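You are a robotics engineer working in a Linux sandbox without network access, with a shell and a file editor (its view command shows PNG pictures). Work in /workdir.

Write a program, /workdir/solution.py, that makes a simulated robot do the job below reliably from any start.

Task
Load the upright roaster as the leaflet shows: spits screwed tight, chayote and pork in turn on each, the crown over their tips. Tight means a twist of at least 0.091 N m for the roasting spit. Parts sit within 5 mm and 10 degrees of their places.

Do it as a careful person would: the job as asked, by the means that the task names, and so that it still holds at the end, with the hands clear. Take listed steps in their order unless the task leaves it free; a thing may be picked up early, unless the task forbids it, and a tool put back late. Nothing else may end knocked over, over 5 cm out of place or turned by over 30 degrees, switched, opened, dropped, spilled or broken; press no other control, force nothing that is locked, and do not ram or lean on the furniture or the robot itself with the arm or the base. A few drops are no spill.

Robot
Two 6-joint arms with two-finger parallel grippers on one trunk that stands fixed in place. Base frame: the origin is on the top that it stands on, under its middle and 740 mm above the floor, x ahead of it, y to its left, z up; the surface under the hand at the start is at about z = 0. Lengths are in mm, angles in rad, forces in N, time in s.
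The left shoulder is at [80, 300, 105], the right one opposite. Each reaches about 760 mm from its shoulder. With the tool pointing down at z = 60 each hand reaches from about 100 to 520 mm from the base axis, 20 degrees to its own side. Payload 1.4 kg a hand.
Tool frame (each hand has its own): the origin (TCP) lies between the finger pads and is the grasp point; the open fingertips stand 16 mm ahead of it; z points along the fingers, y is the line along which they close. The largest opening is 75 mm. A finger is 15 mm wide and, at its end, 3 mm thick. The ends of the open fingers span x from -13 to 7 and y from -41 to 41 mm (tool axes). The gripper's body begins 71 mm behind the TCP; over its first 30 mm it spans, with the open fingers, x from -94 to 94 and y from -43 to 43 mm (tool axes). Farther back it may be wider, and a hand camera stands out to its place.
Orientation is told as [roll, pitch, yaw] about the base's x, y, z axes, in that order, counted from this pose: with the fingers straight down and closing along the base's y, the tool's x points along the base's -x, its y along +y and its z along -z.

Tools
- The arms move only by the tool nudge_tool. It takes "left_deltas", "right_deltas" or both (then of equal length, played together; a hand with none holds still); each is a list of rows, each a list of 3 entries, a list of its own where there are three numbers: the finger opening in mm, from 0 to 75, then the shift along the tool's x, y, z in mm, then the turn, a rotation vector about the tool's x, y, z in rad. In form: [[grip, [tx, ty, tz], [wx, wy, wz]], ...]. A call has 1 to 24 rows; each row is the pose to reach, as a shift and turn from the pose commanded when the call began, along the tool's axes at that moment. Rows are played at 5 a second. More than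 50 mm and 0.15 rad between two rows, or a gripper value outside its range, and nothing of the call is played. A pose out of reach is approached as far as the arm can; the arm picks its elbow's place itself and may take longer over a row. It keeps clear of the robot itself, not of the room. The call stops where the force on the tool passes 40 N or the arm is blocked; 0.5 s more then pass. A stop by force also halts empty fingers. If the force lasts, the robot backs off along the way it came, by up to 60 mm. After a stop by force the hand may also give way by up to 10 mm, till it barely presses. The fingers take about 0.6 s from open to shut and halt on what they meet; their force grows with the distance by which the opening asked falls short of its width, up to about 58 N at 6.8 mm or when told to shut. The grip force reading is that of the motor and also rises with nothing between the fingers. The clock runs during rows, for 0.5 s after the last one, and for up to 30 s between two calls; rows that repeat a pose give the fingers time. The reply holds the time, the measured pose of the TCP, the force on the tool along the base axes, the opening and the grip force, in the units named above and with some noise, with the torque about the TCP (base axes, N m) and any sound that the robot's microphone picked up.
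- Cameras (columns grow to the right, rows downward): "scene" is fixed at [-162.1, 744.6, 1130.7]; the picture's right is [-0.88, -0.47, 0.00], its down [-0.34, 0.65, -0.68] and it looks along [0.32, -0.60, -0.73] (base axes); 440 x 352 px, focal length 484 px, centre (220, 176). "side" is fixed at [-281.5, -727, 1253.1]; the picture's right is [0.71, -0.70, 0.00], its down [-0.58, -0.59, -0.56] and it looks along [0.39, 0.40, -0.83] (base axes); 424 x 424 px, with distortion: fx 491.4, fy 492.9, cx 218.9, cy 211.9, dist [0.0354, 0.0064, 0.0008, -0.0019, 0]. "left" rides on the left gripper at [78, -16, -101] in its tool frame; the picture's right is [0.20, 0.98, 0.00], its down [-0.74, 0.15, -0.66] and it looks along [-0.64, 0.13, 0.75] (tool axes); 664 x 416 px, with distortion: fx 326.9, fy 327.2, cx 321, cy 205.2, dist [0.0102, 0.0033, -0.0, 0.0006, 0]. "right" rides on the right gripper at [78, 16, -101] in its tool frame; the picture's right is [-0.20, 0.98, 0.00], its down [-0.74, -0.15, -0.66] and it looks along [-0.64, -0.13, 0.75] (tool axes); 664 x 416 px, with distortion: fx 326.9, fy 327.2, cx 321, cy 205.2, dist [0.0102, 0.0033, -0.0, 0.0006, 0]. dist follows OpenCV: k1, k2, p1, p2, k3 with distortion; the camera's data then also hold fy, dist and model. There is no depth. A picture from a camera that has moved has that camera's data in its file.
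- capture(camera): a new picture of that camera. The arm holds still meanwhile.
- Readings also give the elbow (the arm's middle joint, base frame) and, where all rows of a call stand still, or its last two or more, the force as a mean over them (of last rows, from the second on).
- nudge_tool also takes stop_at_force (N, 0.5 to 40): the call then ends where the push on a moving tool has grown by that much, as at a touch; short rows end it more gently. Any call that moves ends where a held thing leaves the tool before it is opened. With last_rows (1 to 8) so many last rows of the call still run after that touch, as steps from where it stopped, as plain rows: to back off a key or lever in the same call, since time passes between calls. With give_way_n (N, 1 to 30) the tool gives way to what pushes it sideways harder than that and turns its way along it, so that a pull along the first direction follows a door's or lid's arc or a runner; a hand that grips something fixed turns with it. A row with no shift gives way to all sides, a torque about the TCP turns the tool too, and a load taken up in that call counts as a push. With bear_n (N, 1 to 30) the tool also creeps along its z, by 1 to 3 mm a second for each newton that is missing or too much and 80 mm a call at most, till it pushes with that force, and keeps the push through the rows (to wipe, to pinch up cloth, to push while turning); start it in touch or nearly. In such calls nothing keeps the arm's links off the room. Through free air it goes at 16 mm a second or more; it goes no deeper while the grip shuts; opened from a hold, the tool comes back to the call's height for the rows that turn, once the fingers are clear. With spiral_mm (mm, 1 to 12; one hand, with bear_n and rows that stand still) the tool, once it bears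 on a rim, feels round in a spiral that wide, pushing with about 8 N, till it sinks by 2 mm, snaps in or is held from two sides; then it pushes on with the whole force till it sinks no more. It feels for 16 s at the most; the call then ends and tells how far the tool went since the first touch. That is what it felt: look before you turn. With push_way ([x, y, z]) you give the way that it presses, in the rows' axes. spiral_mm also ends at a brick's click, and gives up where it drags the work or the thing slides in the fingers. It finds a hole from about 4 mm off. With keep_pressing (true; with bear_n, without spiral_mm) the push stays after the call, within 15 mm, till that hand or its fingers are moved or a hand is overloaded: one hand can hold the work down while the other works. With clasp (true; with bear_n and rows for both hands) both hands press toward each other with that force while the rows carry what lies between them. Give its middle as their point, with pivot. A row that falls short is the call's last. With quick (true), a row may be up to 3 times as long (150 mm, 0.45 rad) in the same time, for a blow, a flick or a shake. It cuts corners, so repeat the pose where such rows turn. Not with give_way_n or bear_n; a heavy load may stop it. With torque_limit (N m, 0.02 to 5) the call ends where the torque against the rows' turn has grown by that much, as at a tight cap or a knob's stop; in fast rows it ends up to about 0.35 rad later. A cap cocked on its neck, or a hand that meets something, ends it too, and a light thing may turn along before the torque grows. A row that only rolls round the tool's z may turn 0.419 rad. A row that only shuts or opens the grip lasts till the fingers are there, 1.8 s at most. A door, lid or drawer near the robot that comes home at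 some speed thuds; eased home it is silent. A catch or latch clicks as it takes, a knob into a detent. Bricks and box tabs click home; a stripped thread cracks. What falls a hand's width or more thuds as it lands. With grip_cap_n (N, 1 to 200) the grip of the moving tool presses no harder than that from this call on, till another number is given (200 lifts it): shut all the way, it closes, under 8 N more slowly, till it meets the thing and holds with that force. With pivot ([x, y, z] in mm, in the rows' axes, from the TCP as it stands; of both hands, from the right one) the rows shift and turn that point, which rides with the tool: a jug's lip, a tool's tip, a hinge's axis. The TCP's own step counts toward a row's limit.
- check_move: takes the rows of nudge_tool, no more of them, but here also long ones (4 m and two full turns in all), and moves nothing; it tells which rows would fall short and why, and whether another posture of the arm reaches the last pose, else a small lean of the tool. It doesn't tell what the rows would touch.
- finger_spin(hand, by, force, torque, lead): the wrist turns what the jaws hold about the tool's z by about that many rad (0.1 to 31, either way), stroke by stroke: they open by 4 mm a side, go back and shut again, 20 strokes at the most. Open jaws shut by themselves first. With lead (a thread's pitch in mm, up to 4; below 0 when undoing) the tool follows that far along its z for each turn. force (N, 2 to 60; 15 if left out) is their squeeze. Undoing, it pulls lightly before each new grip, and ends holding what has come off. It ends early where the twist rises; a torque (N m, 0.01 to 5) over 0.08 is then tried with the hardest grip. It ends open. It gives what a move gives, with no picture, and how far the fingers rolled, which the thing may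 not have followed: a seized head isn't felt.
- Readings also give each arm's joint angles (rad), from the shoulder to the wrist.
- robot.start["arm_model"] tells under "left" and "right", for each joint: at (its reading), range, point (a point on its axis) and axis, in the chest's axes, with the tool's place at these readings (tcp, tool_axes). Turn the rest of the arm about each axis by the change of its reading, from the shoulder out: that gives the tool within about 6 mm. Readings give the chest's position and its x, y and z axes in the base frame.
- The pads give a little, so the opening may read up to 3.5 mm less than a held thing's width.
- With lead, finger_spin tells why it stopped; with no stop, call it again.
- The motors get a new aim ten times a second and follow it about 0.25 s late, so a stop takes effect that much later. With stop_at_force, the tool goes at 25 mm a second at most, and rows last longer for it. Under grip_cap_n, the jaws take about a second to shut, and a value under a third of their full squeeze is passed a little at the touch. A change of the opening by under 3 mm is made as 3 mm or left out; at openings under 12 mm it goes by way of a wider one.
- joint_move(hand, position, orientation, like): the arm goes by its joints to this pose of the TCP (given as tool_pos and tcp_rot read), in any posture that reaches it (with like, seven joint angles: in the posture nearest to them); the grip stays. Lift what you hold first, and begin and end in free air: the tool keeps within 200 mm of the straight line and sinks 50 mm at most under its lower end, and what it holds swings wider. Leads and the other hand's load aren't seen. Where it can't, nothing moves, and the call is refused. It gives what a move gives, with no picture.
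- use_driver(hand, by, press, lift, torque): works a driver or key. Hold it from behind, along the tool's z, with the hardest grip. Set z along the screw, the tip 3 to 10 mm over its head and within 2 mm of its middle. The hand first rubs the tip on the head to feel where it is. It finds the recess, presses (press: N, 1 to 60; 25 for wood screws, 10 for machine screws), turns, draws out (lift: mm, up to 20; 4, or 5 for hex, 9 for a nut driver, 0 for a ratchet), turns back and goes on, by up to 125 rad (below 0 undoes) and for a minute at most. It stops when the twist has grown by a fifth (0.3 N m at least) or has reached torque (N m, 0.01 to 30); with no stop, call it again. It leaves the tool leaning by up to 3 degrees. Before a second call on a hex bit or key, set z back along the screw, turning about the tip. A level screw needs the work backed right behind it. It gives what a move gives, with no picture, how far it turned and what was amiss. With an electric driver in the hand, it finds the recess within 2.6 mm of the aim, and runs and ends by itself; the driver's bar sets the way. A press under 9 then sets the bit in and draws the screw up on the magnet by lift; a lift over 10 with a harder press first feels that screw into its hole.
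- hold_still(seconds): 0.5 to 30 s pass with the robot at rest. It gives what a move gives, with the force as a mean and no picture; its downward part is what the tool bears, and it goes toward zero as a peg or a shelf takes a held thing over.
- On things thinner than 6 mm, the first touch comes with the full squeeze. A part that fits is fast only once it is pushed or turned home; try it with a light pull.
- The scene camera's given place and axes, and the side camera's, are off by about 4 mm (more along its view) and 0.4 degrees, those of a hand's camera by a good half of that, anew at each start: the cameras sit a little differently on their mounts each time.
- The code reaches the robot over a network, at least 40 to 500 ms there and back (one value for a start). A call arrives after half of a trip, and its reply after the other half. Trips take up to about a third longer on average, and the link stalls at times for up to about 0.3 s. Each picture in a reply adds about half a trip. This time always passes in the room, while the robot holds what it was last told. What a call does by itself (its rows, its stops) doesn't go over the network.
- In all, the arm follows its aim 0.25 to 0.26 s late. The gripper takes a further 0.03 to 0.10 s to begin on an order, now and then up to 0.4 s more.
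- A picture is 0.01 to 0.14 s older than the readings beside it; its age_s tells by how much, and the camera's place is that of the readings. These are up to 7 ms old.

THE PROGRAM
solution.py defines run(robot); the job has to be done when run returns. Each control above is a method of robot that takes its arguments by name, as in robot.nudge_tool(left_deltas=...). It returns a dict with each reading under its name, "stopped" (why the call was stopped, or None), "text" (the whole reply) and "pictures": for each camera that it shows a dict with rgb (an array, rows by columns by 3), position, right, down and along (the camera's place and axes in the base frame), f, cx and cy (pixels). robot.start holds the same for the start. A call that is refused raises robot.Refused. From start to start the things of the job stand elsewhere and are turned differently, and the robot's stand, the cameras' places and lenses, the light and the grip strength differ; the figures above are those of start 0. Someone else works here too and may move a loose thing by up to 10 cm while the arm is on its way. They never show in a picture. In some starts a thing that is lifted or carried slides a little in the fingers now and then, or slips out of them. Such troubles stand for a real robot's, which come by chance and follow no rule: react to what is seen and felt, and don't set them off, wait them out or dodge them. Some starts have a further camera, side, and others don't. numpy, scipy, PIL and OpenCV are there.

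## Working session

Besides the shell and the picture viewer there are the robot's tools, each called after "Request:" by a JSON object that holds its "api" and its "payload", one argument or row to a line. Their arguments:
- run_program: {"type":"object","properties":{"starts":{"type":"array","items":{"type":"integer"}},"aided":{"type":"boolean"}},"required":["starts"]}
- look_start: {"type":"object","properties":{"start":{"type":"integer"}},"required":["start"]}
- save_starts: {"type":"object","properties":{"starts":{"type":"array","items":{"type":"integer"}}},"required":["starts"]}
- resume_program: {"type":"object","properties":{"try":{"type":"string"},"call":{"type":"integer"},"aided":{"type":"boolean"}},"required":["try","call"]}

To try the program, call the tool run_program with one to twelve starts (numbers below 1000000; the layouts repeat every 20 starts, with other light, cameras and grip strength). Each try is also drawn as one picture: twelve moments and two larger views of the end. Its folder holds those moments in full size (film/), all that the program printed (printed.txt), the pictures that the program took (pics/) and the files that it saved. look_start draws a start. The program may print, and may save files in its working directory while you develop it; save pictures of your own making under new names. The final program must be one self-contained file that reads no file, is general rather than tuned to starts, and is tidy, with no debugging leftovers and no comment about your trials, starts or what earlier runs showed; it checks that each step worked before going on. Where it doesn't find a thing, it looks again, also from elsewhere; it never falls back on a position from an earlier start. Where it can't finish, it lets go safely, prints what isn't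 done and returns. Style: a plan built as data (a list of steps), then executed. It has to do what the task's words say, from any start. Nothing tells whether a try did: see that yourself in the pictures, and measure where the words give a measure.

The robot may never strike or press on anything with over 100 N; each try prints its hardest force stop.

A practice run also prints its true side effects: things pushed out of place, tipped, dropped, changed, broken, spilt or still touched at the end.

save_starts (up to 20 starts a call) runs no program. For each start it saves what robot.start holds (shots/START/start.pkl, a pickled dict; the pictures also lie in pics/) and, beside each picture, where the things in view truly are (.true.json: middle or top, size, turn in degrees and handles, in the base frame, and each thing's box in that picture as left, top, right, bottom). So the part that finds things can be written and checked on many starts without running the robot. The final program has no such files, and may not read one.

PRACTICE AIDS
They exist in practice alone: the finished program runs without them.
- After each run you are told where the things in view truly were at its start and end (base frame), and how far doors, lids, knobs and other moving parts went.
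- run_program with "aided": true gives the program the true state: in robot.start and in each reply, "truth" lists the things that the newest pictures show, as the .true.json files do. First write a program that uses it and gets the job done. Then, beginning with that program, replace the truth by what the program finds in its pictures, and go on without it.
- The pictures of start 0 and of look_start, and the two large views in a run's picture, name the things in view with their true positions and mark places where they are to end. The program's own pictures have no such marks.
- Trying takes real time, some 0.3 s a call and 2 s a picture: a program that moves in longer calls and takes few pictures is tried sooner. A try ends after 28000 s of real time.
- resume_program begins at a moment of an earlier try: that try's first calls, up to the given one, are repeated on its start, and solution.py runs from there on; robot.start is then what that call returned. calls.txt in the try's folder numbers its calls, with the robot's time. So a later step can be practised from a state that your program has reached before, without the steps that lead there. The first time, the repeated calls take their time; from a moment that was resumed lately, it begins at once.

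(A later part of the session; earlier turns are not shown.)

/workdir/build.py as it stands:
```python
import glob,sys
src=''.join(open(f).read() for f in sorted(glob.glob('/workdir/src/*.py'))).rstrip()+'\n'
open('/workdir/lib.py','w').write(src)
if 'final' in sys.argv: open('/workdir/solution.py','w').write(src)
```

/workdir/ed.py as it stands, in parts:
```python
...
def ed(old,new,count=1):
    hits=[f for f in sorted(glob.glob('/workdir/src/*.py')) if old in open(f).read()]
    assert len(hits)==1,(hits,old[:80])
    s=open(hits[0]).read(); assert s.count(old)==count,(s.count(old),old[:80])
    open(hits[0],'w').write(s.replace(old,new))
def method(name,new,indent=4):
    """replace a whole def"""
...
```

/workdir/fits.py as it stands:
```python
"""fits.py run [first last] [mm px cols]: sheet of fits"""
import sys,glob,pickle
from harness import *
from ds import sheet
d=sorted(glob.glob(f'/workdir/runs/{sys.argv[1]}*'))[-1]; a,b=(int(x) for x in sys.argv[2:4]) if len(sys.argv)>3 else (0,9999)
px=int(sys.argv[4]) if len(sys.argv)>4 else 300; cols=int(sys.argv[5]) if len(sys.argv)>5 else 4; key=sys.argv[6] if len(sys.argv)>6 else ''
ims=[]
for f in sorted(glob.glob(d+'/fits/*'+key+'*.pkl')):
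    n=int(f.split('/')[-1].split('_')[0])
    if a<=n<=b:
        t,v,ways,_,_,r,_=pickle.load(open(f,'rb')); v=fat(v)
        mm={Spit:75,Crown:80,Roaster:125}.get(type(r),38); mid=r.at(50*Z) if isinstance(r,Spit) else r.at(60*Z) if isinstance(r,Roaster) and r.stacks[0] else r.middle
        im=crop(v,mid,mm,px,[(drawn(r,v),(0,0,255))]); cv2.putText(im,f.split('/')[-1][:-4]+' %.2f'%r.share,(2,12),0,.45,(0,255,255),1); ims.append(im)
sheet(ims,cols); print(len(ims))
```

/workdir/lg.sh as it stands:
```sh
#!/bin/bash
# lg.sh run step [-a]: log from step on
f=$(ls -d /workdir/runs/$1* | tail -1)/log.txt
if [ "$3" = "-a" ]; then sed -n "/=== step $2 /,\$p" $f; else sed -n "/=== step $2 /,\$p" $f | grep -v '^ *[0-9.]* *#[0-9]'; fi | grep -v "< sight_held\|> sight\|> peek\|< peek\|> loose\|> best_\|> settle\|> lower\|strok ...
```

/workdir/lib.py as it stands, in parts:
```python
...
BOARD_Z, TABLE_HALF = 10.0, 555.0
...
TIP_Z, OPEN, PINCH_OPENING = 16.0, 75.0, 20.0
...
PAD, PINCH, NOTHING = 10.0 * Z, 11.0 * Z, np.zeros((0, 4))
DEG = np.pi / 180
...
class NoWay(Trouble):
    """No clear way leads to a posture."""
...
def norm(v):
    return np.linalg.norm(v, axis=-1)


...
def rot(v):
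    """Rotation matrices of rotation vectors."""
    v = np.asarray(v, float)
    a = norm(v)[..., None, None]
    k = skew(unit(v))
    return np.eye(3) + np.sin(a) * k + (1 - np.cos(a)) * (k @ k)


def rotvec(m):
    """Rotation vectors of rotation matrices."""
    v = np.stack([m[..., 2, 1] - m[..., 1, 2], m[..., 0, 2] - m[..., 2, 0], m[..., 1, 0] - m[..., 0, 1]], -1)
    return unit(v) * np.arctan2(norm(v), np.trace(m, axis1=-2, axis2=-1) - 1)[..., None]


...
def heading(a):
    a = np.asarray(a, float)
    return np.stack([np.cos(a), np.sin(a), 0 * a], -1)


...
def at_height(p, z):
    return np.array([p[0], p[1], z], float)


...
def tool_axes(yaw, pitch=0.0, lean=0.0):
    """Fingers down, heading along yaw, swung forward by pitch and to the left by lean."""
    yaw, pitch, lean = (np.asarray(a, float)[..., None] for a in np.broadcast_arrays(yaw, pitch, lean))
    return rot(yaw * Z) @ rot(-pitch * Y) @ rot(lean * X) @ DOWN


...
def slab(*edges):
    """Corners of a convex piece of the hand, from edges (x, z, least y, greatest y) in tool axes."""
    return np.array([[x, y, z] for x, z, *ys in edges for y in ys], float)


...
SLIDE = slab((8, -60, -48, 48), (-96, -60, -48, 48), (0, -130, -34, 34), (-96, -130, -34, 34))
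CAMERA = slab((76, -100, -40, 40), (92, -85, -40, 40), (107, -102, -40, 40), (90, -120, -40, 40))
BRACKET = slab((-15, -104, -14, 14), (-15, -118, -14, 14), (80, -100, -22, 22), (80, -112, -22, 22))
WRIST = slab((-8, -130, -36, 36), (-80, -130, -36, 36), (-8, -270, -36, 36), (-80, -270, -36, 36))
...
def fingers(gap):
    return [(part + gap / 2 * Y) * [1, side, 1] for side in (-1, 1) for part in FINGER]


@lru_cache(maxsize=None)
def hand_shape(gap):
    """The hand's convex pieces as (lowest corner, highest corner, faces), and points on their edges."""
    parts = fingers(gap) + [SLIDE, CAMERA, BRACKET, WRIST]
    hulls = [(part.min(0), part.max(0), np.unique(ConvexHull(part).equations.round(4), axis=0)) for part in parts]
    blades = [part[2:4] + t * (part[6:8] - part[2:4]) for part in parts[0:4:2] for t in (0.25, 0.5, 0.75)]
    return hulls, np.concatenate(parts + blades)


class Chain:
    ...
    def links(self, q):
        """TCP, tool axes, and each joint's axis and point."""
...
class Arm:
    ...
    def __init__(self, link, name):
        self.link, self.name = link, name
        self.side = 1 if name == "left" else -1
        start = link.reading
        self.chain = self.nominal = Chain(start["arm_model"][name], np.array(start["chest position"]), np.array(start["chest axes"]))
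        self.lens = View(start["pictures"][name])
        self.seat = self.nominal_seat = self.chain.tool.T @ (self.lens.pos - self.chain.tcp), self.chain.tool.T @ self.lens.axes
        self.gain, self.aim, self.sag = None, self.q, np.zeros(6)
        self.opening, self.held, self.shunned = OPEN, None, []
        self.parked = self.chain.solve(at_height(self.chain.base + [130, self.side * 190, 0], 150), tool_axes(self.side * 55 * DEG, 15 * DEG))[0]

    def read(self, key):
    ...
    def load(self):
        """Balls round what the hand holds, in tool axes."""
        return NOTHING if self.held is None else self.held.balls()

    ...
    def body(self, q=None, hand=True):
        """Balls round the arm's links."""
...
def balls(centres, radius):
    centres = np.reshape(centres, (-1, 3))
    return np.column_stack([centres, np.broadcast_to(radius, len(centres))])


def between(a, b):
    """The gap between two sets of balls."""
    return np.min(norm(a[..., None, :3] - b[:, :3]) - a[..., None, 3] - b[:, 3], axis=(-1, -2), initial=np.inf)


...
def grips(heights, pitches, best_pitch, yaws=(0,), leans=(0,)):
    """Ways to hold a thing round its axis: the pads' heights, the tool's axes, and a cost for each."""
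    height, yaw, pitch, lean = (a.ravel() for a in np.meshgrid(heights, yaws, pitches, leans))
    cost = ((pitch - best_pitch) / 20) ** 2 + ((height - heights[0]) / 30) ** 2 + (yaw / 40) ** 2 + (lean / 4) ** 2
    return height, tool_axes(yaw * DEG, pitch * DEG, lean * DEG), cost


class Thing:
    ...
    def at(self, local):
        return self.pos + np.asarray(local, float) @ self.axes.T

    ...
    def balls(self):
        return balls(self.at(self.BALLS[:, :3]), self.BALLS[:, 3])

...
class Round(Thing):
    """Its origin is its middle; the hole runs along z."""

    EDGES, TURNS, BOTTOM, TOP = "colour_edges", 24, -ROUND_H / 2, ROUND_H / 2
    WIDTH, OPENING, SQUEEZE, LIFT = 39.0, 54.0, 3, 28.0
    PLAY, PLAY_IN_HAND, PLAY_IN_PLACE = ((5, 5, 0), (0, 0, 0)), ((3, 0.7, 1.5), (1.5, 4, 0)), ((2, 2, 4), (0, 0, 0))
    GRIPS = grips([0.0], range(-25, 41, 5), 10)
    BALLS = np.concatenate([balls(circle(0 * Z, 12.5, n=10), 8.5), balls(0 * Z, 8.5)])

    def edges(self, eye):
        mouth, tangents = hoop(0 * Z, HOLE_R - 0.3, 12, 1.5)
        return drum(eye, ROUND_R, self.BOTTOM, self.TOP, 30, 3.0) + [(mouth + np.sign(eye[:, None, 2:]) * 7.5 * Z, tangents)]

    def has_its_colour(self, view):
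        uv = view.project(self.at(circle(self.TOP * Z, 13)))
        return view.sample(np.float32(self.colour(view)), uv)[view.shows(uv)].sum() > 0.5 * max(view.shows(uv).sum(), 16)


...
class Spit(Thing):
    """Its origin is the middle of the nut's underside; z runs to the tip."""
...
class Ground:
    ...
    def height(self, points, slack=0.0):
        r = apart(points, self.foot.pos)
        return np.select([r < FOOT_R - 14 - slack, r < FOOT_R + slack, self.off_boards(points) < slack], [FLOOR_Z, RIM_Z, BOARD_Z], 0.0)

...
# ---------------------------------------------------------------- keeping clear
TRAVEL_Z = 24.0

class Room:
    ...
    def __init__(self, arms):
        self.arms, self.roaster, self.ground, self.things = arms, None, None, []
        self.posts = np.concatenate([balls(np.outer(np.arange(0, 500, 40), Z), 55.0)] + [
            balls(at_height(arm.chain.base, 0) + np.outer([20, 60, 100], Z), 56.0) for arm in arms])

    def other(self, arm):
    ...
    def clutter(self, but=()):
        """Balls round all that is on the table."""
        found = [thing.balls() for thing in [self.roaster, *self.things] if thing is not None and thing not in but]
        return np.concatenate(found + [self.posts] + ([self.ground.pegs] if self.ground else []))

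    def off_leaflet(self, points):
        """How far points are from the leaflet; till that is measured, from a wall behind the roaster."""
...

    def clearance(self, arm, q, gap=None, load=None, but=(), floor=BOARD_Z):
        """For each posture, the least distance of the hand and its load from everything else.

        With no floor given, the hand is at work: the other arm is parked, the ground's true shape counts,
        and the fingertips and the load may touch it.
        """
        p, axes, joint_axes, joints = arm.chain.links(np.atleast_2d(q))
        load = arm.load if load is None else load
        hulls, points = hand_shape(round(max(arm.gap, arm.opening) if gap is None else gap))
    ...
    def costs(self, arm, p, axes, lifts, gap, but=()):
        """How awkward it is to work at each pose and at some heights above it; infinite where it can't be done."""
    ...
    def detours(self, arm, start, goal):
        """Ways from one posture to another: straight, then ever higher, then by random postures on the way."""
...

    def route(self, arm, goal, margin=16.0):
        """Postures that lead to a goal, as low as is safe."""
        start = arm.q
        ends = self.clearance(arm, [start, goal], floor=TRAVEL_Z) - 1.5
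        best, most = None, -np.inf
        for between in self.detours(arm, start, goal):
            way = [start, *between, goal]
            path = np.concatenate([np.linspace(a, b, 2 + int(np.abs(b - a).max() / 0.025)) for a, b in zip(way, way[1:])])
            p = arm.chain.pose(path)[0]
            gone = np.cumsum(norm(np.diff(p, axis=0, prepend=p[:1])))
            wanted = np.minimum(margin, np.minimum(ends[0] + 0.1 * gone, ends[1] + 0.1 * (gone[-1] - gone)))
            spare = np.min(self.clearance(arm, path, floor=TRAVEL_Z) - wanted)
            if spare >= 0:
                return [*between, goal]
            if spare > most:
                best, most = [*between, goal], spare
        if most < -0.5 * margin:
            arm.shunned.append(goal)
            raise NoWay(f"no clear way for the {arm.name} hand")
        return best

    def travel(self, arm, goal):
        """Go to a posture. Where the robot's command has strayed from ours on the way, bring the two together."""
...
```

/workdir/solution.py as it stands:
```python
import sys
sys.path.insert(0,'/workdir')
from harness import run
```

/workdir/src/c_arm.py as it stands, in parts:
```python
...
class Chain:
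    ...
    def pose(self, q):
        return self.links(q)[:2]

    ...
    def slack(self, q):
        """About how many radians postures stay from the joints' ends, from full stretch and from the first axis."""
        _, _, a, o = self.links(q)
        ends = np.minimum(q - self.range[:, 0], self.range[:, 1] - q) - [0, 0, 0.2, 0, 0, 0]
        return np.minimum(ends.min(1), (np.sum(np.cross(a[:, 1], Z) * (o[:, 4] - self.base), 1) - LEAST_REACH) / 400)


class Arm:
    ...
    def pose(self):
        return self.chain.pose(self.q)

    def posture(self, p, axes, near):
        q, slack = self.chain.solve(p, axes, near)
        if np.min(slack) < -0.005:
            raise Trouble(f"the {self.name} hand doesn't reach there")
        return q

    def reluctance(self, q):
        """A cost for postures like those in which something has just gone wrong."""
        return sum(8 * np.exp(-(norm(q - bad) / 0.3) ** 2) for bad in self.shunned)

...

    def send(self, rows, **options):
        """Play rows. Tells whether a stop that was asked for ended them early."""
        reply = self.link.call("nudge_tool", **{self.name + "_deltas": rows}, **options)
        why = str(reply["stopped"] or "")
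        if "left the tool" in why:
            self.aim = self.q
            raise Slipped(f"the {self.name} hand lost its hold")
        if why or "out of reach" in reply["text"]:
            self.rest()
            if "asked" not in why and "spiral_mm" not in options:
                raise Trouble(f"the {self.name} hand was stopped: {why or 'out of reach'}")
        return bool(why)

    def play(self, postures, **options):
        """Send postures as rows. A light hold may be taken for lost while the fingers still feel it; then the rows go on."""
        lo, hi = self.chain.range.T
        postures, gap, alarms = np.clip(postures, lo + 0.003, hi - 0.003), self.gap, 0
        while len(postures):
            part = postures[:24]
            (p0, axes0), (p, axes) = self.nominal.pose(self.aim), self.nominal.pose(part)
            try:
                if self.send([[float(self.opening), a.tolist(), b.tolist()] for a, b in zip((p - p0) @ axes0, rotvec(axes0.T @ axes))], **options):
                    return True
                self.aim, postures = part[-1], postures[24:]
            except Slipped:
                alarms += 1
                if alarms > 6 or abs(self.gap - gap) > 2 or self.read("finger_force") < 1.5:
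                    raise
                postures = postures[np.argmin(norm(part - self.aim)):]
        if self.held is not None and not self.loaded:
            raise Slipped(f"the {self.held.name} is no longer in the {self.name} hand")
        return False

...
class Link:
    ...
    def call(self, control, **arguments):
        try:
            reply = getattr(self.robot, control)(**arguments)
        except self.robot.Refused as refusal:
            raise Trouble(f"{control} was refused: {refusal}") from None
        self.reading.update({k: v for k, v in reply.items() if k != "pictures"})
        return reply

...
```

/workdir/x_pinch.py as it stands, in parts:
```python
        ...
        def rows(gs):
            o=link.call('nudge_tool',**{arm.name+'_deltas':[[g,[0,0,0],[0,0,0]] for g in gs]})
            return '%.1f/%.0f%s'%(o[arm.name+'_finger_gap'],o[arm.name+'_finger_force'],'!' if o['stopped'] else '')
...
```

```bash
cd /workdir && cat ed.py && python3 - <<'E'
from ed import *
ed('''CAMERA = slab((76, -100, -40, 40), (92, -85, -40, 40), (107, -102, -40, 40), (90, -120, -40, 40))
BRACKET = slab((-15, -104, -14, 14), (-15, -118, -14, 14), (80, -100, -22, 22), (80, -112, -22, 22))''',
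'''CAMERA = slab((76, -100, -23, 23), (92, -85, -23, 23), (107, -102, -23, 23), (90, -120, -23, 23))
BRACKET = slab((-15, -104, -14, 14), (-15, -118, -14, 14), (80, -100, -16, 16), (80, -112, -16, 16))''')
ed('''def hand_shape(gap):''','''def hand_shape(gap, side):''')
ed('''parts = fingers(gap) + [SLIDE, CAMERA, BRACKET, WRIST]''','''parts = fingers(gap) + [SLIDE, WRIST] + [part @ rot(side * 11.6 * DEG * Z) for part in (CAMERA, BRACKET)]''')
ed('''        self.opening, self.held, self.shunned = OPEN, None, []
''','''        self.opening, self.held, self.shunned = OPEN, None, []
        self.post = balls(at_height(self.chain.base, 0) + np.outer([20, 55, 100], Z), [46.0, 52.0, 48.0])
''')
ed('''        self.posts = np.concatenate([balls(np.outer(np.arange(0, 500, 40), Z), 55.0)] + [
            balls(at_height(arm.chain.base, 0) + np.outer([20, 60, 100], Z), 56.0) for arm in arms])
''','''        self.mast = balls(np.outer(np.arange(0, 500, 40), Z), 55.0)
        self.posts = np.concatenate([self.mast] + [arm.post for arm in arms])
''')
ed('''        return np.concatenate(found + [self.posts] + ([self.ground.pegs] if self.ground else []))''',
'''        found += [arm.post for arm in self.arms if arm not in but] + ([self.ground.pegs] if self.ground else [])
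        return np.concatenate(found + [self.mast])''')
method('clearance','''
    def gaps(self, arm, q, gap, load, but, floor):
        """For each posture, the least distance of the hand and its load from the room, and from their own arm.

        With no floor given, the hand is at work: the other arm is parked, the ground's true shape counts,
        and the fingertips and the load may touch it.
        """
        p, axes, joint_axes, joints = arm.chain.links(np.atleast_2d(q))
        hulls, points = hand_shape(round(gap), arm.side)
        corners = p[:, None] + points @ np.swapaxes(axes, 1, 2)
        ground = self.ground.height(corners, 2.0) - 8 * np.clip(points[:, 2] / TIP_Z, 0, 1) if floor is None else floor
        motor = joints[:, 4, None] + 55 * joint_axes[:, 4, None] * [[-1], [1]]
        held = p[:, None] + load[:, :3] @ np.swapaxes(axes, 1, 2)
        above = np.inf if floor is None else held[..., 2] - floor
        least = np.full((len(p), 2), 40.0)
        least[:, 0] = np.hstack([least, corners[..., 2] - ground, self.off_leaflet(corners), self.off_leaflet(motor) - 45,
                                 np.minimum(above, self.off_leaflet(held)) - load[:, 3]]).min(1)
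        other = self.other(arm)
        fixed = np.concatenate([self.clutter([arm, *but]), other.body(other.parked if floor is None else other.q), arm.post])
        upper = joints[:, 1, None] + (joints[:, 2] - joints[:, 1])[:, None] * np.linspace(0.15, 1, 8)[:, None]
        local = (np.concatenate([np.broadcast_to(fixed[:, :3], (len(p), len(fixed), 3)), upper], 1) - p[:, None]) @ axes
        radii = np.concatenate([fixed[:, 3], np.full(8, 38.0)])
        own = np.intp(np.arange(len(radii)) >= len(fixed) - len(arm.post))
        for low, high, faces in hulls:
            box = norm(np.maximum(0, np.maximum(low - local, local - high)))
            i, k = np.nonzero(box - radii < least[:, own].clip(0.1))
            inside = (local[i, k] @ faces[:, :3].T + faces[:, 3]).max(1)
            np.minimum.at(least, (i, own[k]), np.where(inside > 0, np.maximum(inside, box[i, k]), inside) - radii[k])
        if len(load):
            i, k = np.nonzero(norm(local - load[:, :3].mean(0)) - radii < 130)
            np.minimum.at(least, (i, own[k]), between(balls(local[i, k], radii[k])[:, None], load))
        return least

    def clearance(self, arm, q, floor=BOARD_Z):
        """For each posture, how far the hand as it is now stays from everything."""
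        return self.gaps(arm, q, max(arm.gap, arm.opening), arm.load, (), floor).min(1)
''')
E
grep -n "clearance(" src/*.py; python3 build.py; cat > t55.py <<'E'
from lib import *
import pickle,re,collections,glob
ch,out=pickle.load(open('runs/045_start0/self.pkl','rb'))
D=[(q,'body' in t) for q,c,t in out if 'every' in t or ('no clear' in t and 'body' in t)]
ch,out=pickle.load(open('runs/047_start0/self.pkl','rb'))
D+=[(o[3],'body' in o[4]) for o in out if 'every' in o[4] or ('no clear' in o[4] and 'body' in o[4])]
q=np.array([d[0] for d in D]); bad=np.array([d[1] for d in D])
i,job,tr=pickle.load(open(sorted(glob.glob('runs/046_start61/ck_*'))[1],'rb'))
arm=job.arms[0]; room=job.room; arm.chain=ch; room.things=[]
for a in job.arms: a.post=balls(at_height(a.chain.base, 0) + np.outer([20, 55, 100], Z), [46.0, 52.0, 48.0])
room.mast=balls(np.outer(np.arange(0, 500, 40), Z), 55.0)
c=room.gaps(arm,q,54,NOTHING,(),None)[:,1]
for lo in range(-50,41,5): m=(c>=lo)&(c<lo+5); print(lo,(~bad[m]).sum(),'ok',bad[m].sum(),'no',end=' | ')
print()
for o in out:
    if o[4].startswith('every'): print(o[:3],'%.0f'%room.gaps(arm,o[3],54,NOTHING,(),None)[0,1],end=' ')
E
python3 t55.py
```

```text
"""ed(file, old, new)"""
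import glob
def ed(old,new,count=1):
    hits=[f for f in sorted(glob.glob('/workdir/src/*.py')) if old in open(f).read()]
    assert len(hits)==1,(hits,old[:80])
    s=open(hits[0]).read(); assert s.count(old)==count,(s.count(old),old[:80])
    open(hits[0],'w').write(s.replace(old,new))
def method(name,new,indent=4):
    """replace a whole def"""
    import re
    pad=' '*indent; pat=re.compile(r'^%sdef %s\(.*?(?=^%s(?:def |@)|^\S|\Z)'%(pad,name,pad) if indent else r'^def %s\(.*?(?=^\S|\Z)'%name,re.S|re.M)
    hits=[(f,m) for f in sorted(glob.glob('/workdir/src/*.py')) for m in [list(pat.finditer(open(f).read()))] if m]
    assert len(hits)==1 and len(hits[0][1])==1,(name,hits)
    f,(m,)=hits[0]; s=open(f).read(); old=m.group(0); tail=old[len(old.rstrip('\n')):]
    open(f,'w').write(s[:m.start()]+(new.strip('\n')+tail if new.strip() else tail[2:])+s[m.end():])
src/e_room.py:63:    def clearance(self, arm, q, floor=BOARD_Z):
src/e_room.py:75:            clear = np.concatenate([self.clearance(arm, part, gap, NOTHING, but, None) for part in parts]).reshape(len(lifts), -1).min(0)
src/e_room.py:100:                yield [ends[0], middles[np.argmax(self.clearance(arm, middles))], ends[1]]
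src/e_room.py:105:        ends = self.clearance(arm, [start, goal], floor=TRAVEL_Z) - 1.5
src/e_room.py:113:            spare = np.min(self.clearance(arm, path, floor=TRAVEL_Z) - wanted)
src/f_cal.py:15:    return q[room.clearance(arm, q, floor=lowest - TIP_Z - 30) > 25] if len(q) else q
src/g_job.py:50:        self.room.travel(arm, q[np.argmax(shown - effort / 250 - np.maximum(9 - self.room.clearance(arm, q), 0) / 3)])
src/g_job.py:615:        clear = self.room.clearance(arm, arm.posture(p + np.outer(rises, Z), axes, arm.q), kind.WIDTH + 12, NOTHING, floor=None) > 4
-50 0 ok 13 no | -45 0 ok 25 no | -40 0 ok 13 no | -35 0 ok 40 no | -30 0 ok 35 no | -25 1 ok 51 no | -20 0 ok 66 no | -15 5 ok 55 no | -10 9 ok 59 no | -5 9 ok 44 no | 0 11 ok 28 no | 5 25 ok 38 no | 10 25 ok 27 no | 15 17 ok 20 no | 20 25 ok 6 no | 25 28 ok 4 no | 30 24 ok 0 no | 35 19 ok 1 no | 40 50 ok 0 no | 
(85, -30, 30) -2 (85, -30, 45) 11 (85, -30, 60) 4 (85, -20, 30) -3 (85, -20, 45) 11 (100, -30, 30) 6 (100, -30, 45) 22 (100, -30, 60) 16 (100, -20, 15) -14 (100, -20, 30) 6 (100, -20, 45) 22 (100, -20, 60) 12 (100, -10, 30) -1 (100, -10, 45) 18 (115, -30, -75) 17 (115, -30, -60) 4 (115, -30, -45) -7 (115, -30, 45) 33 (115, -30, 60) 29 (115, -30, 75) 19 (115, -20, -75) 16 (115, -20, -60) 10 (115, -20, 15) -8 (115, -20, 30) 14 (115, -20, 45) 33 (115, -20, 60) 25 (115, -20, 75) 16 (115, -10, -60) 12 (115, -10, 30) 8 (115, -10, 45) 28 (115, -10, 60) 21 (115, 0, 30) 5 (115, 0, 45) 26 
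```

```bash
cd /workdir && python3 - <<'E'
from ed import *
ed('''            (p0, axes0), (p, axes) = self.nominal.pose(self.aim), self.nominal.pose(part)
            try:
                if self.send([[float(self.opening), a.tolist(), b.tolist()] for a, b in zip((p - p0) @ axes0, rotvec(axes0.T @ axes))], **options):
''','''            try:
                if self.send(self.rows(part), **options):
''')
ed('''    def send(self, rows, **options):''','''    def rows(self, postures):
        (p0, axes0), (p, axes) = self.nominal.pose(self.aim), self.nominal.pose(postures)
        return [[float(self.opening), a.tolist(), b.tolist()] for a, b in zip((p - p0) @ axes0, rotvec(axes0.T @ axes))]

    def check(self, postures):
        return self.link.call("check_move", **{self.name + "_deltas": self.rows(postures)})["text"]

    def admits(self, q):
        """Whether the robot's guard against meeting itself admits a posture."""
        return "no clear posture" not in self.check(q[None])

    def passes(self, path):
        """Whether that guard lets the arm go along a path."""
        return "short" not in self.check(path[np.linspace(0, len(path) - 1, 25).astype(int)[1:]])

    def send(self, rows, **options):''')
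method('clearance','''
    def clearance(self, arm, q, floor=BOARD_Z):
        """For each posture, how far the hand as it is now stays from everything."""
        return (self.gaps(arm, q, max(arm.gap, arm.opening), arm.load, (), floor) - [0, GUARD]).min(1)
''')
ed('least = np.full((len(p), 2), 40.0)','least = np.full((len(p), 2), 50.0)')
ed('TRAVEL_Z = 24.0','TRAVEL_Z, GUARD = 24.0, 8.0')
ed('''            clear = np.concatenate([self.clearance(arm, part, gap, NOTHING, but, None) for part in parts]).reshape(len(lifts), -1).min(0)
            cost[good] = np.where(clear > 2.5, 0.08 / slack[good] + 8 / np.clip(clear, 1, 15) + arm.reluctance(q[-1, good]), np.inf)
''','''            clear, own = np.concatenate([self.gaps(arm, part, gap, NOTHING, but, None) for part in parts]).reshape(len(lifts), -1, 2).min(0).T
            cramp = 0.08 / slack[good] + 8 / np.clip(clear, 1, 15) + (np.maximum(30 - own, 0) / 8) ** 2
            cost[good] = np.where((clear > 2.5) & (own > -5), cramp + arm.reluctance(q[-1, good]), np.inf)
''')
method('route','''
    def route(self, arm, goal, margin=16.0):
        """Postures that lead to a goal, as low as is safe."""
        start = arm.q
        ends = self.clearance(arm, [start, goal], floor=TRAVEL_Z) - 1.5
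        best, most = None, -0.5 * margin
        for between in self.detours(arm, start, goal) if arm.admits(goal) else ():
            way = [start, *between, goal]
            path = np.concatenate([np.linspace(a, b, 2 + int(np.abs(b - a).max() / 0.025)) for a, b in zip(way, way[1:])])
            p = arm.chain.pose(path)[0]
            gone = np.cumsum(norm(np.diff(p, axis=0, prepend=p[:1])))
            wanted = np.minimum(margin, np.minimum(ends[0] + 0.1 * gone, ends[1] + 0.1 * (gone[-1] - gone)))
            spare = np.min(self.clearance(arm, path, floor=TRAVEL_Z) - wanted)
            if spare > most and arm.passes(path):
                best, most = [*between, goal], spare
            if most >= 0:
                break
        if best is None:
            arm.shunned.append(goal)
            raise NoWay(f"no clear way for the {arm.name} hand")
        return best
''')
ed("self.room.clearance(arm, arm.posture(p + np.outer(rises, Z), axes, arm.q), kind.WIDTH + 12, NOTHING, floor=None) > 4",
   "self.room.gaps(arm, arm.posture(p + np.outer(rises, Z), axes, arm.q), kind.WIDTH + 12, NOTHING, (), None)[:, 0] > 4")
ed("GRIPS = grips([0.0], range(-25, 41, 5), 10)","GRIPS = grips([0.0], range(-30, 41, 5), 10)")
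E
for s in 62 66 65; do echo "== $s"; grep -E "TROUBLE|=== step|fit .*spit" runs/046_start$s/log.txt | cut -c1-210 | head -24; done
```

```text
== 62
   0.0 === step 0 find the roaster and its parts call 0
  42.0  < calibrate TROUBLE the foot's studs don't show
  42.0 < take_bearings TROUBLE the foot's studs don't show
  87.2  < calibrate TROUBLE the foot's studs don't show
  87.2 < take_bearings TROUBLE the foot's studs don't show
 256.4 === step 1 set spit 1 on its stud call 139
 289.1       fit fits/142_001_spit spit@[365.3 273.4  25.9] tilt96 yaw-22 moved [-3.8  2.8  0.5] turn [0.  0.  0.4] share 0.55 
 310.6      fit fits/154_002_spit spit@[365.9 274.1  35.5] tilt22 yaw-21 moved [-1.2  1.1  5.8] turn [ 1.9  3.2 -0.2] share 0.57 
 313.6       fit fits/156_003_spit spit@[365.8 276.8  34.5] tilt2 yaw-49 moved [ 0.1 -0.4  1. ] turn [ 0.5  0.5 -0. ] share 0.55 
 329.0      fit fits/163_004_spit spit@[363.4 275.5  10. ] tilt0 yaw0 moved [-3.6  2.2  0. ] turn [0. 0. 0.] share 0.48 
 344.7    fit fits/171_005_spit spit@[394.1  -7.7  64.7] tilt2 yaw-46 moved [ 1.2 -0.5  0.8] turn [-0.9 -1.2 -0. ] share 0.53 
 358.6    fit fits/179_007_spit spit@[408.2 -21.1  27.5] tilt1 yaw-45 moved [ 0.8 -0.6  0. ] turn [-0.5 -0.5 -0. ] share 0.49 
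 382.1 === step 2 screw spit 1 tight call 193
 385.0      fit fits/195_009_spit spit@[394.2  -6.5   9. ] tilt0 yaw-85 moved [ 1.5 -0.9  0. ] turn [0. 0. 0.] share 0.39 
 578.2 === step 3 set spit 2 on its stud call 259
 593.6       fit fits/263_011_spit spit@[318.6 315.5  27.2] tilt97 yaw22 moved [-2.9  0.3  1.8] turn [-0.   0.   0.6] share 0.52 vs truth [-0.8  0.2  0.6] tilt97 yaw81
 617.2      fit fits/277_012_spit spit@[288.7 305.3  67.7] tilt55 yaw21 moved [7.  4.5 5.2] turn [ 0.5 -0.1 -0.6] share 0.35 vs truth [-0.3 -0.3 -3.4] tilt75 yaw162
 621.9       fit fits/279_013_spit spit@[324.9 311.7  32.3] tilt3 yaw70 moved [-0.7 -0.7 -0.3] turn [-0.8  0.9 -0. ] share 0.27 vs truth [ 3.   3.2 -1.8] tilt18 yaw-122
 639.4      fit fits/287_014_spit spit@[331.8 321.5  10. ] tilt0 yaw0 moved [-0.2 -2.3  0. ] turn [0. 0. 0.] share 0.08 vs truth [ 9.8 27.5  0. ] tilt0 yaw-122
 639.4     < sight TROUBLE the spit is not where it was
 641.8      fit fits/289_015_spit spit@[333.  321.9  10. ] tilt0 yaw0 moved [ 1.1 -1.9  0. ] turn [0. 0. 0.] share 0.11 vs truth [11.  27.9  0. ] tilt0 yaw-122
 641.8     < sight TROUBLE the spit is not where it was
 641.8    < examine TROUBLE the spit is not where it was
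 641.8   < take_hold TROUBLE the spit is not where it was
== 66
   0.0 === step 0 find the roaster and its parts call 0
 139.1 === step 1 set spit 1 on its stud call 91
 169.7       fit fits/093_001_spit spit@[424.9 206.5  27.2] tilt94 yaw149 moved [-1.7 -0.3  3. ] turn [-0.   0.  -0.5] share 0.43 vs truth [1.  4.2 3.6] tilt97 yaw90
 183.3      fit fits/101_002_spit spit@[380.3 233.9  29.8] tilt15 yaw-31 moved [-0.2  1.5 -0.3] turn [ 0.9  0.1 -0.2] share 0.07 vs truth [-21.3  17.5 -22.1] tilt72 yaw5
 183.3     < sight_held TROUBLE the spit doesn't sit in the hand as it should
 185.9       fit fits/103_003_spit spit@[368.9 248.4  32.2] tilt3 yaw-69 moved [-1.4  4.  -0.6] turn [2.  0.7 0. ] share 0.00 vs truth [ -6.3  23.6 -27.8] tilt86 yaw0
 185.9      < sight_held TROUBLE the spit doesn't sit in the hand as it should
 200.6      fit fits/111_004_spit spit@[355.1 237.7  10. ] tilt0 yaw0 moved [-14.1  -3.9   0. ] turn [0. 0. 0.] share 0.00 vs truth [-11.9  -2.3  46. ] tilt97 yaw49
 200.6     < sight TROUBLE the spit is not where it was
 202.4      fit fits/113_005_spit spit@[359.6 236.6  10. ] tilt0 yaw0 moved [-9.6 -5.   0. ] turn [0. 0. 0.] share 0.02 vs truth [-7.4 -3.4 46. ] tilt97 yaw49
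 202.4     < sight TROUBLE the spit is not where it was
 202.4    < examine TROUBLE the spit is not where it was
 202.4   < take_hold TROUBLE the spit is not where it was
 202.4  < fetch TROUBLE the spit is not where it was
 202.4 < set_spit TROUBLE the spit is not where it was
 230.8       fit fits/125_006_spit spit@[355.6  90.   29.4] tilt100 yaw117 moved [-1.8  0.   2.6] turn [-0.  -0.  -0.6] share 0.54 
 267.4      fit fits/152_007_spit spit@[349.3 100.6  30.6] tilt12 yaw-63 moved [-1.3  1.3 -2.5] turn [ 0.9  0.8 -0.1] share 0.14 
 267.4     < sight_held TROUBLE the spit doesn't sit in the hand as it should
 269.2       fit fits/154_008_spit spit@[347.7 142.6  34.4] tilt2 yaw-61 moved [-3.1  4.1 -0.3] turn [ 2.4  1.7 -0. ] share 0.10 
 269.2      < sight_held TROUBLE the spit doesn't sit in the hand as it should
 280.0      fit fits/160_009_spit spit@[337.8 144.6  10. ] tilt0 yaw0 moved [-11.6   3.6   0. ] turn [0. 0. 0.] share 0.13 
 280.0     < sight TROUBLE the spit is not where it was
 281.7      fit fits/162_010_spit spit@[338.3 144.1  10. ] tilt0 yaw0 moved [-11.    3.2   0. ] turn [0. 0. 0.] share 0.13 
 281.7     < sight TROUBLE the spit is not where it was
== 65
   0.0 === step 0 find the roaster and its parts call 0
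 166.8 === step 1 set spit 1 on its stud call 94
 196.0       fit fits/096_001_spit spit@[415.2 156.4  25.4] tilt97 yaw111 moved [-0.5  1.   2.2] turn [-0.   0.  -0.3] share 0.45 vs truth [-0.   3.2 -1. ] tilt97 yaw171
 229.1   < stand_up TROUBLE the left hand lost its hold
 229.1  < fetch TROUBLE the left hand lost its hold
 229.1 < set_spit TROUBLE the left hand lost its hold
 261.0       fit fits/130_002_spit spit@[508.5 392.1  31.7] tilt103 yaw-57 moved [-1.5 -2.   3.3] turn [ 0.   0.  -0.3] share 0.26 vs truth [-1.9  5.3  2.9] tilt103 yaw-17
 281.9   < stand_up TROUBLE the spit can't be raised from where it lies
 281.9  < fetch TROUBLE the spit can't be raised from where it lies
 281.9 < set_spit TROUBLE the spit can't be raised from where it lies
 318.4       fit fits/159_003_spit spit@[425.  143.5  24.3] tilt98 yaw112 moved [-0.7 -1.3  0. ] turn [-0.  0. -0.] share 0.48 vs truth [ 0.4  1.  -3.8] tilt97 yaw98
 343.3      fit fits/174_004_spit spit@[399.8 213.9  39.5] tilt31 yaw-68 moved [1.8 3.2 0.8] turn [ 1.2 -0.6 -0.6] share 0.07 vs truth [-10.3  31.4 -32.7] tilt126 yaw92
 343.3     < sight_held TROUBLE the spit doesn't sit in the hand as it should
 346.7       fit fits/176_005_spit spit@[387.8 207.3  34.3] tilt1 yaw-79 moved [ 0.7 -3.9  0.5] turn [-2.  -0.4  0. ] share 0.11 vs truth [ -2.8   7.4 -40.8] tilt156 yaw87
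 346.7      < sight_held TROUBLE the spit doesn't sit in the hand as it should
 362.9      fit fits/184_006_spit spit@[386.2 209.6  10. ] tilt0 yaw0 moved [-2.6  1.7  0. ] turn [0. 0. 0.] share 0.07 
 362.9     < sight TROUBLE the spit is not where it was
 365.6      fit fits/186_007_spit spit@[389.1 209.3  10. ] tilt0 yaw0 moved [0.3 1.4 0. ] turn [0. 0. 0.] share 0.08 
 365.6     < sight TROUBLE the spit is not where it was
 365.6    < examine TROUBLE the spit is not where it was
 365.6   < take_hold TROUBLE the spit is not where it was
 365.6  < fetch TROUBLE the spit is not where it was
 365.6 < set_spit TROUBLE the spit is not where it was
 398.6       fit fits/200_008_spit spit@[506.8 394.1  29.5] tilt103 yaw-57 moved [-6.  -1.5  4.1] turn [-0.  -0.  -0.6] share 0.47 vs truth [-3.7  7.2  0.7] tilt104 yaw-17
```

```bash
cd /workdir && W=200 ./lg.sh 046_start66 1 -a | sed -n 1,40p | cut -c1-220; python3 fits.py 046_start66 90 160 330 4
```

```text
 139.1 === step 1 set spit 1 on its stud call 91
 139.1 > set_spit 0
 139.1 > fetch Spit 0
 139.1 < best_pinch [left,spit@[426.6 206.8 24.2] tilt94 yaw150,262]
 139.1 > stand_up left spit@[426.6 206.8 24.2] tilt94 yaw150 262
 139.1 > reach_rod left spit@[426.6 206.8 24.2] tilt94 yaw150 262
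 139.1 > examine left spit@[426.6 206.8 24.2] tilt94 yaw150 [361.2 245.2 70.3] arr
 169.7 #92 l 16 p [361.9 243.7 69.6] F [-0.6 -0.3 1.3] Tz -0.05 gap 75.1 0.1 
 169.7 fit 093_001_spit spit@[424.9 206.5 27.2] tilt94 yaw149 moved [-1.7 -0.3 3.] turn [-0. 0. -0.5] share 0.43 vs truth [1. 4.2 3.6] tilt97 yaw90
 171.0 #94 l 3 p [359.8 244.1 60.9] F [2.2 -0.7 0.7] Tz 0.05 gap 20.0 0.0 
 172.0 #95 l 2 p [361. 242.2 60.7] F [-2.1 1.5 -0.5] Tz -0.07 gap 20.0 0.1 
 172.0 < settle [-0. -0.4 0.]
 173.6 #96 l 5 {'s': 11.0} p [360.8 242.3 38.8] F [-0.4 0.9 1.6] Tz 0.01 gap 20.0 0.0 
 176.6 #97 l 12 {'s': 8.0} p [360.5 243. 26.] F [1.6 -0.6 4.1] Tz 0.01 gap 20.0 0.1 
 176.6 > pinch left
 178.3 #98 l 5 p [361.5 244.4 26.] F [2.1 -0.5 4.9] Tz -0.01 gap 6.7 5.1 
 179.3 #99 l 2 p [361.5 244.4 26.] F [1.7 -0.1 5.2] Tz -0.02 gap 6.7 5.1 
 183.3 #100 l 17 p [397.8 221.9 118.1] F [-0.4 -0.1 -2.3] Tz -0.03 gap 6.7 5.2 
 183.3 fit 101_002_spit spit@[380.3 233.9 29.8] tilt15 yaw-31 moved [-0.2 1.5 -0.3] turn [0.9 0.1 -0.2] share 0.07 vs truth [-21.3 17.5 -22.1] tilt72 yaw5
 183.3 > put_aside left
 183.3 > lay_down left spit@[370. 240. 10.] tilt0 yaw0
 185.9 #102 l 9 p [370.2 245.2 121.4] F [2.7 -0.2 0.4] Tz 0.05 gap 6.7 4.9 
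 185.9 fit 103_003_spit spit@[368.9 248.4 32.2] tilt3 yaw-69 moved [-1.4 4. -0.6] turn [2. 0.7 0.] share 0.00 vs truth [-6.3 23.6 -27.8] tilt86 yaw0
 187.1 #104 l 2 p [368.6 243.9 122.2] F [-0.4 -0.6 -2.9] Tz 0.01 gap 6.7 5.5 
 188.0 #105 l 2 p [369.1 243.5 121.1] F [2. -0.3 -1.1] Tz 0.05 gap 6.7 5.6 
 188.0 < settle [-0.9 1.7 -1.8]
 189.5 #106 l 4 {'s': 11.0} p [368.6 242.4 103.8] F [-0.5 0.4 0.4] Tz -0.01 gap 6.7 5.4 
 192.6 #107 l 13 {'s': 8.0} p [368.6 243.1 89.2] F [0. -0.4 -0.1] Tz 0.00 gap 6.7 5.4 
 193.8 #108 l 2 p [368.6 242. 88.4] F [-1.5 -0.4 -1.2] Tz 0.04 gap 23.7 0.1 
 196.0 #109 l 8 p [369.6 243.3 136.4] F [-1.5 0. -1.1] Tz 0.02 gap 23.7 0.1 
 196.0 < let_go spit@[369.2 241.6 1.3] tilt0 yaw-70
 196.0 < best_hold [left,spit@[369.2 241.6 10.] tilt0 yaw0,arr]
 196.0 > take_hold left spit@[369.2 241.6 10.] tilt0 yaw0 arr
 196.0 > examine left spit@[369.2 241.6 10.] tilt0 yaw0 [365.8 241.6 149.4] arr
 200.6 #110 l 14 p [368.4 239.4 145.1] F [-3. 1.5 -2.2] Tz -0.03 gap 74.7 0.0 
 200.6 fit 111_004_spit spit@[355.1 237.7 10.] tilt0 yaw0 moved [-14.1 -3.9 0.] turn [0. 0. 0.] share 0.00 vs truth [-11.9 -2.3 46.] tilt97 yaw49
 200.6 < sight TROUBLE the spit is not where it was
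 202.4 #112 l 4 p [349. 238.9 189.1] F [0.3 0.2 -1.6] Tz -0.04 gap 74.7 0.1 
 202.4 fit 113_005_spit spit@[359.6 236.6 10.] tilt0 yaw0 moved [-9.6 -5. 0.] turn [0. 0. 0.] share 0.02 vs truth [-7.4 -3.4 46.] tilt97 yaw49
 202.4 < sight TROUBLE the spit is not where it was
9
```

View /workdir/v/a.png

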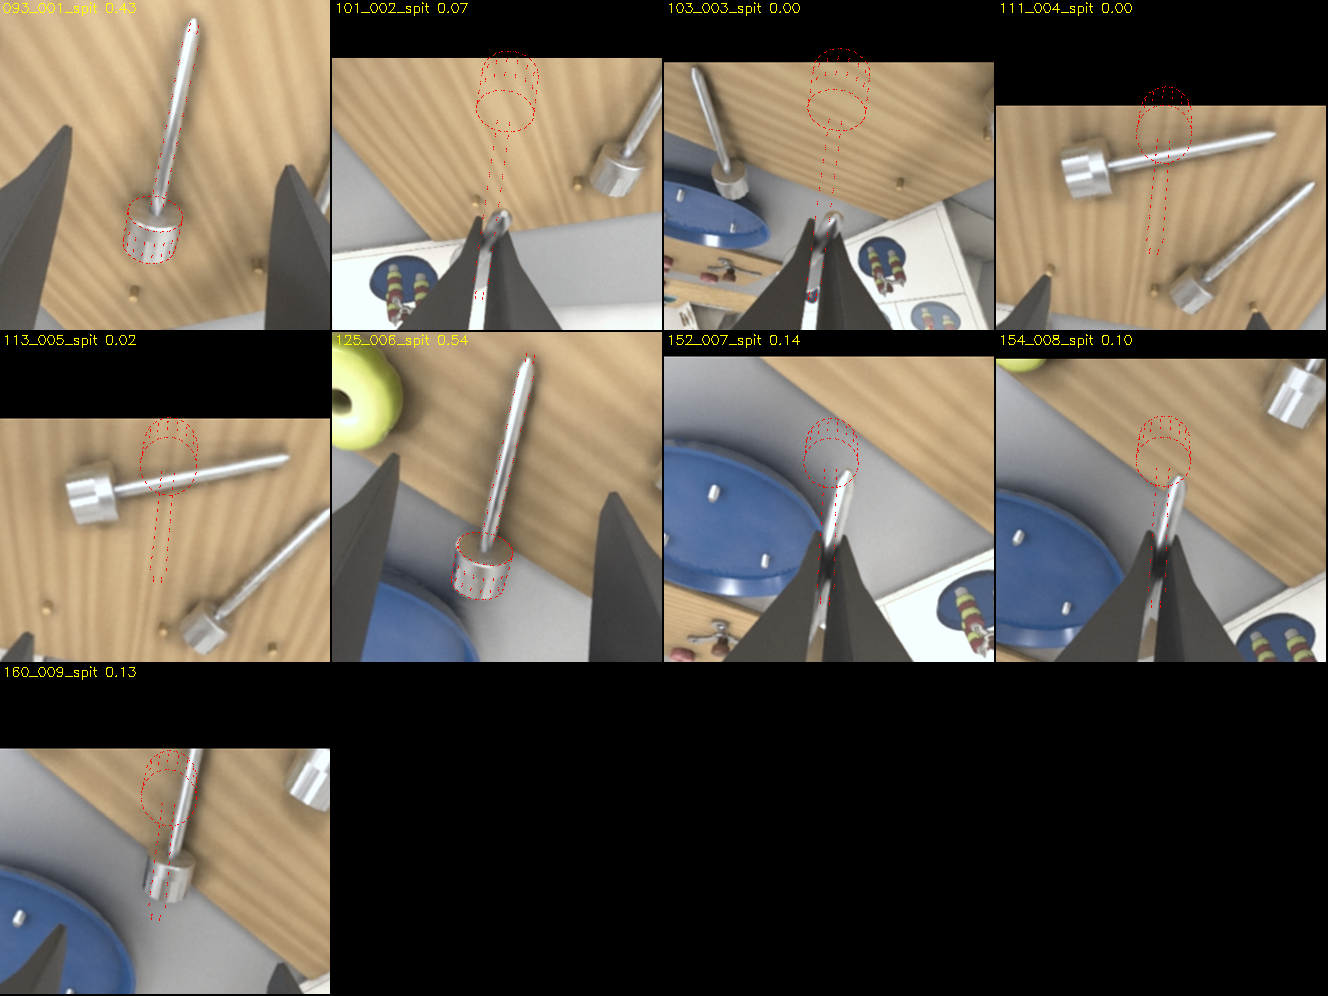

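```bash
cd /workdir && python3 build.py && cat > up8.py <<'E'
from lib import *
import pickle,glob
def load(run,k=1):
    i,job,tr=pickle.load(open(sorted(glob.glob('/workdir/runs/%s/ck_*'%run))[k],'rb'))
    return fix(job),tr
def fix(job):
    for a in job.arms: a.post=balls(at_height(a.chain.base, 0) + np.outer([20, 55, 100], Z), [46.0, 52.0, 48.0])
    job.room.mast=balls(np.outer(np.arange(0, 500, 40), Z), 55.0)
    return job
E
cat > t58.py <<'E'
from up8 import *
job,tr=load('046_start66'); arm=job.arms[0]; room=job.room; room.things=[]
print(room.roaster.pos)
for flip in (0,180):
  for slant in (45,52,59,66):
    print('flip',flip,'slant',slant)
    for r in (200,260,320,380,440):
        spot=Spit(at_height(arm.chain.base+r*heading(8*DEG),10))
        yaws=np.arange(-180,180,10)*DEG
        axes=tool_axes(yaws,(slant if flip==0 else -slant)*DEG); p=spot.at(76*Z)-axes@PINCH
        c=room.costs(arm,p,axes,(0,25),24)
        print(' ',r,''.join(' ' if not np.isfinite(x) else str(min(int(x),9)) for x in c),'|')
E
python3 t58.py
```

```text
[339.79055431 -50.01579368   0.        ]
flip 0 slant 45
  200            10111      21111          |
  260           300000111111000001         |
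  320           200000000000000001         |
  380            00000000000000001         |
  440            1000000000000000          |
flip 0 slant 52
  200             1112       1112          |
  260            10001111211100004         |
  320            00000000000000001         |
  380            10000000000000002         |
  440            1000000000000000          |
flip 0 slant 59
  200              113       111           |
  260             000112  4110001          |
  320            1000000111000000          |
  380            1000000000000000          |
  440            2000000000000000          |
flip 0 slant 66
  200               13       11            |
  260             20011    41100           |
  320             000001111100001          |
  380             000000000000000          |
  440             000000000000000          |
flip 180 slant 45
  200      110013                 110113   |
  260      100012                 100001   |
  320       0001                  10001    |
  380       1001                  30002    |
  440       200                    100     |
flip 180 slant 52
  200      11011                  310113   |
  260      10001                  200001   |
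  320       0001                  20001    |
  380       1001                   000     |
  440       300                    100     |
flip 180 slant 59
  200      1101                    11112   |
  260      10002                   10001   |
  320       0001                   0001    |
  380       1004                   000     |
  440        01                    100     |
flip 180 slant 66
  200      2112                     1113   |
  260      1111                    1011    |
  320       001                    1001    |
  380       101                    100     |
  440        1                     201     |
```

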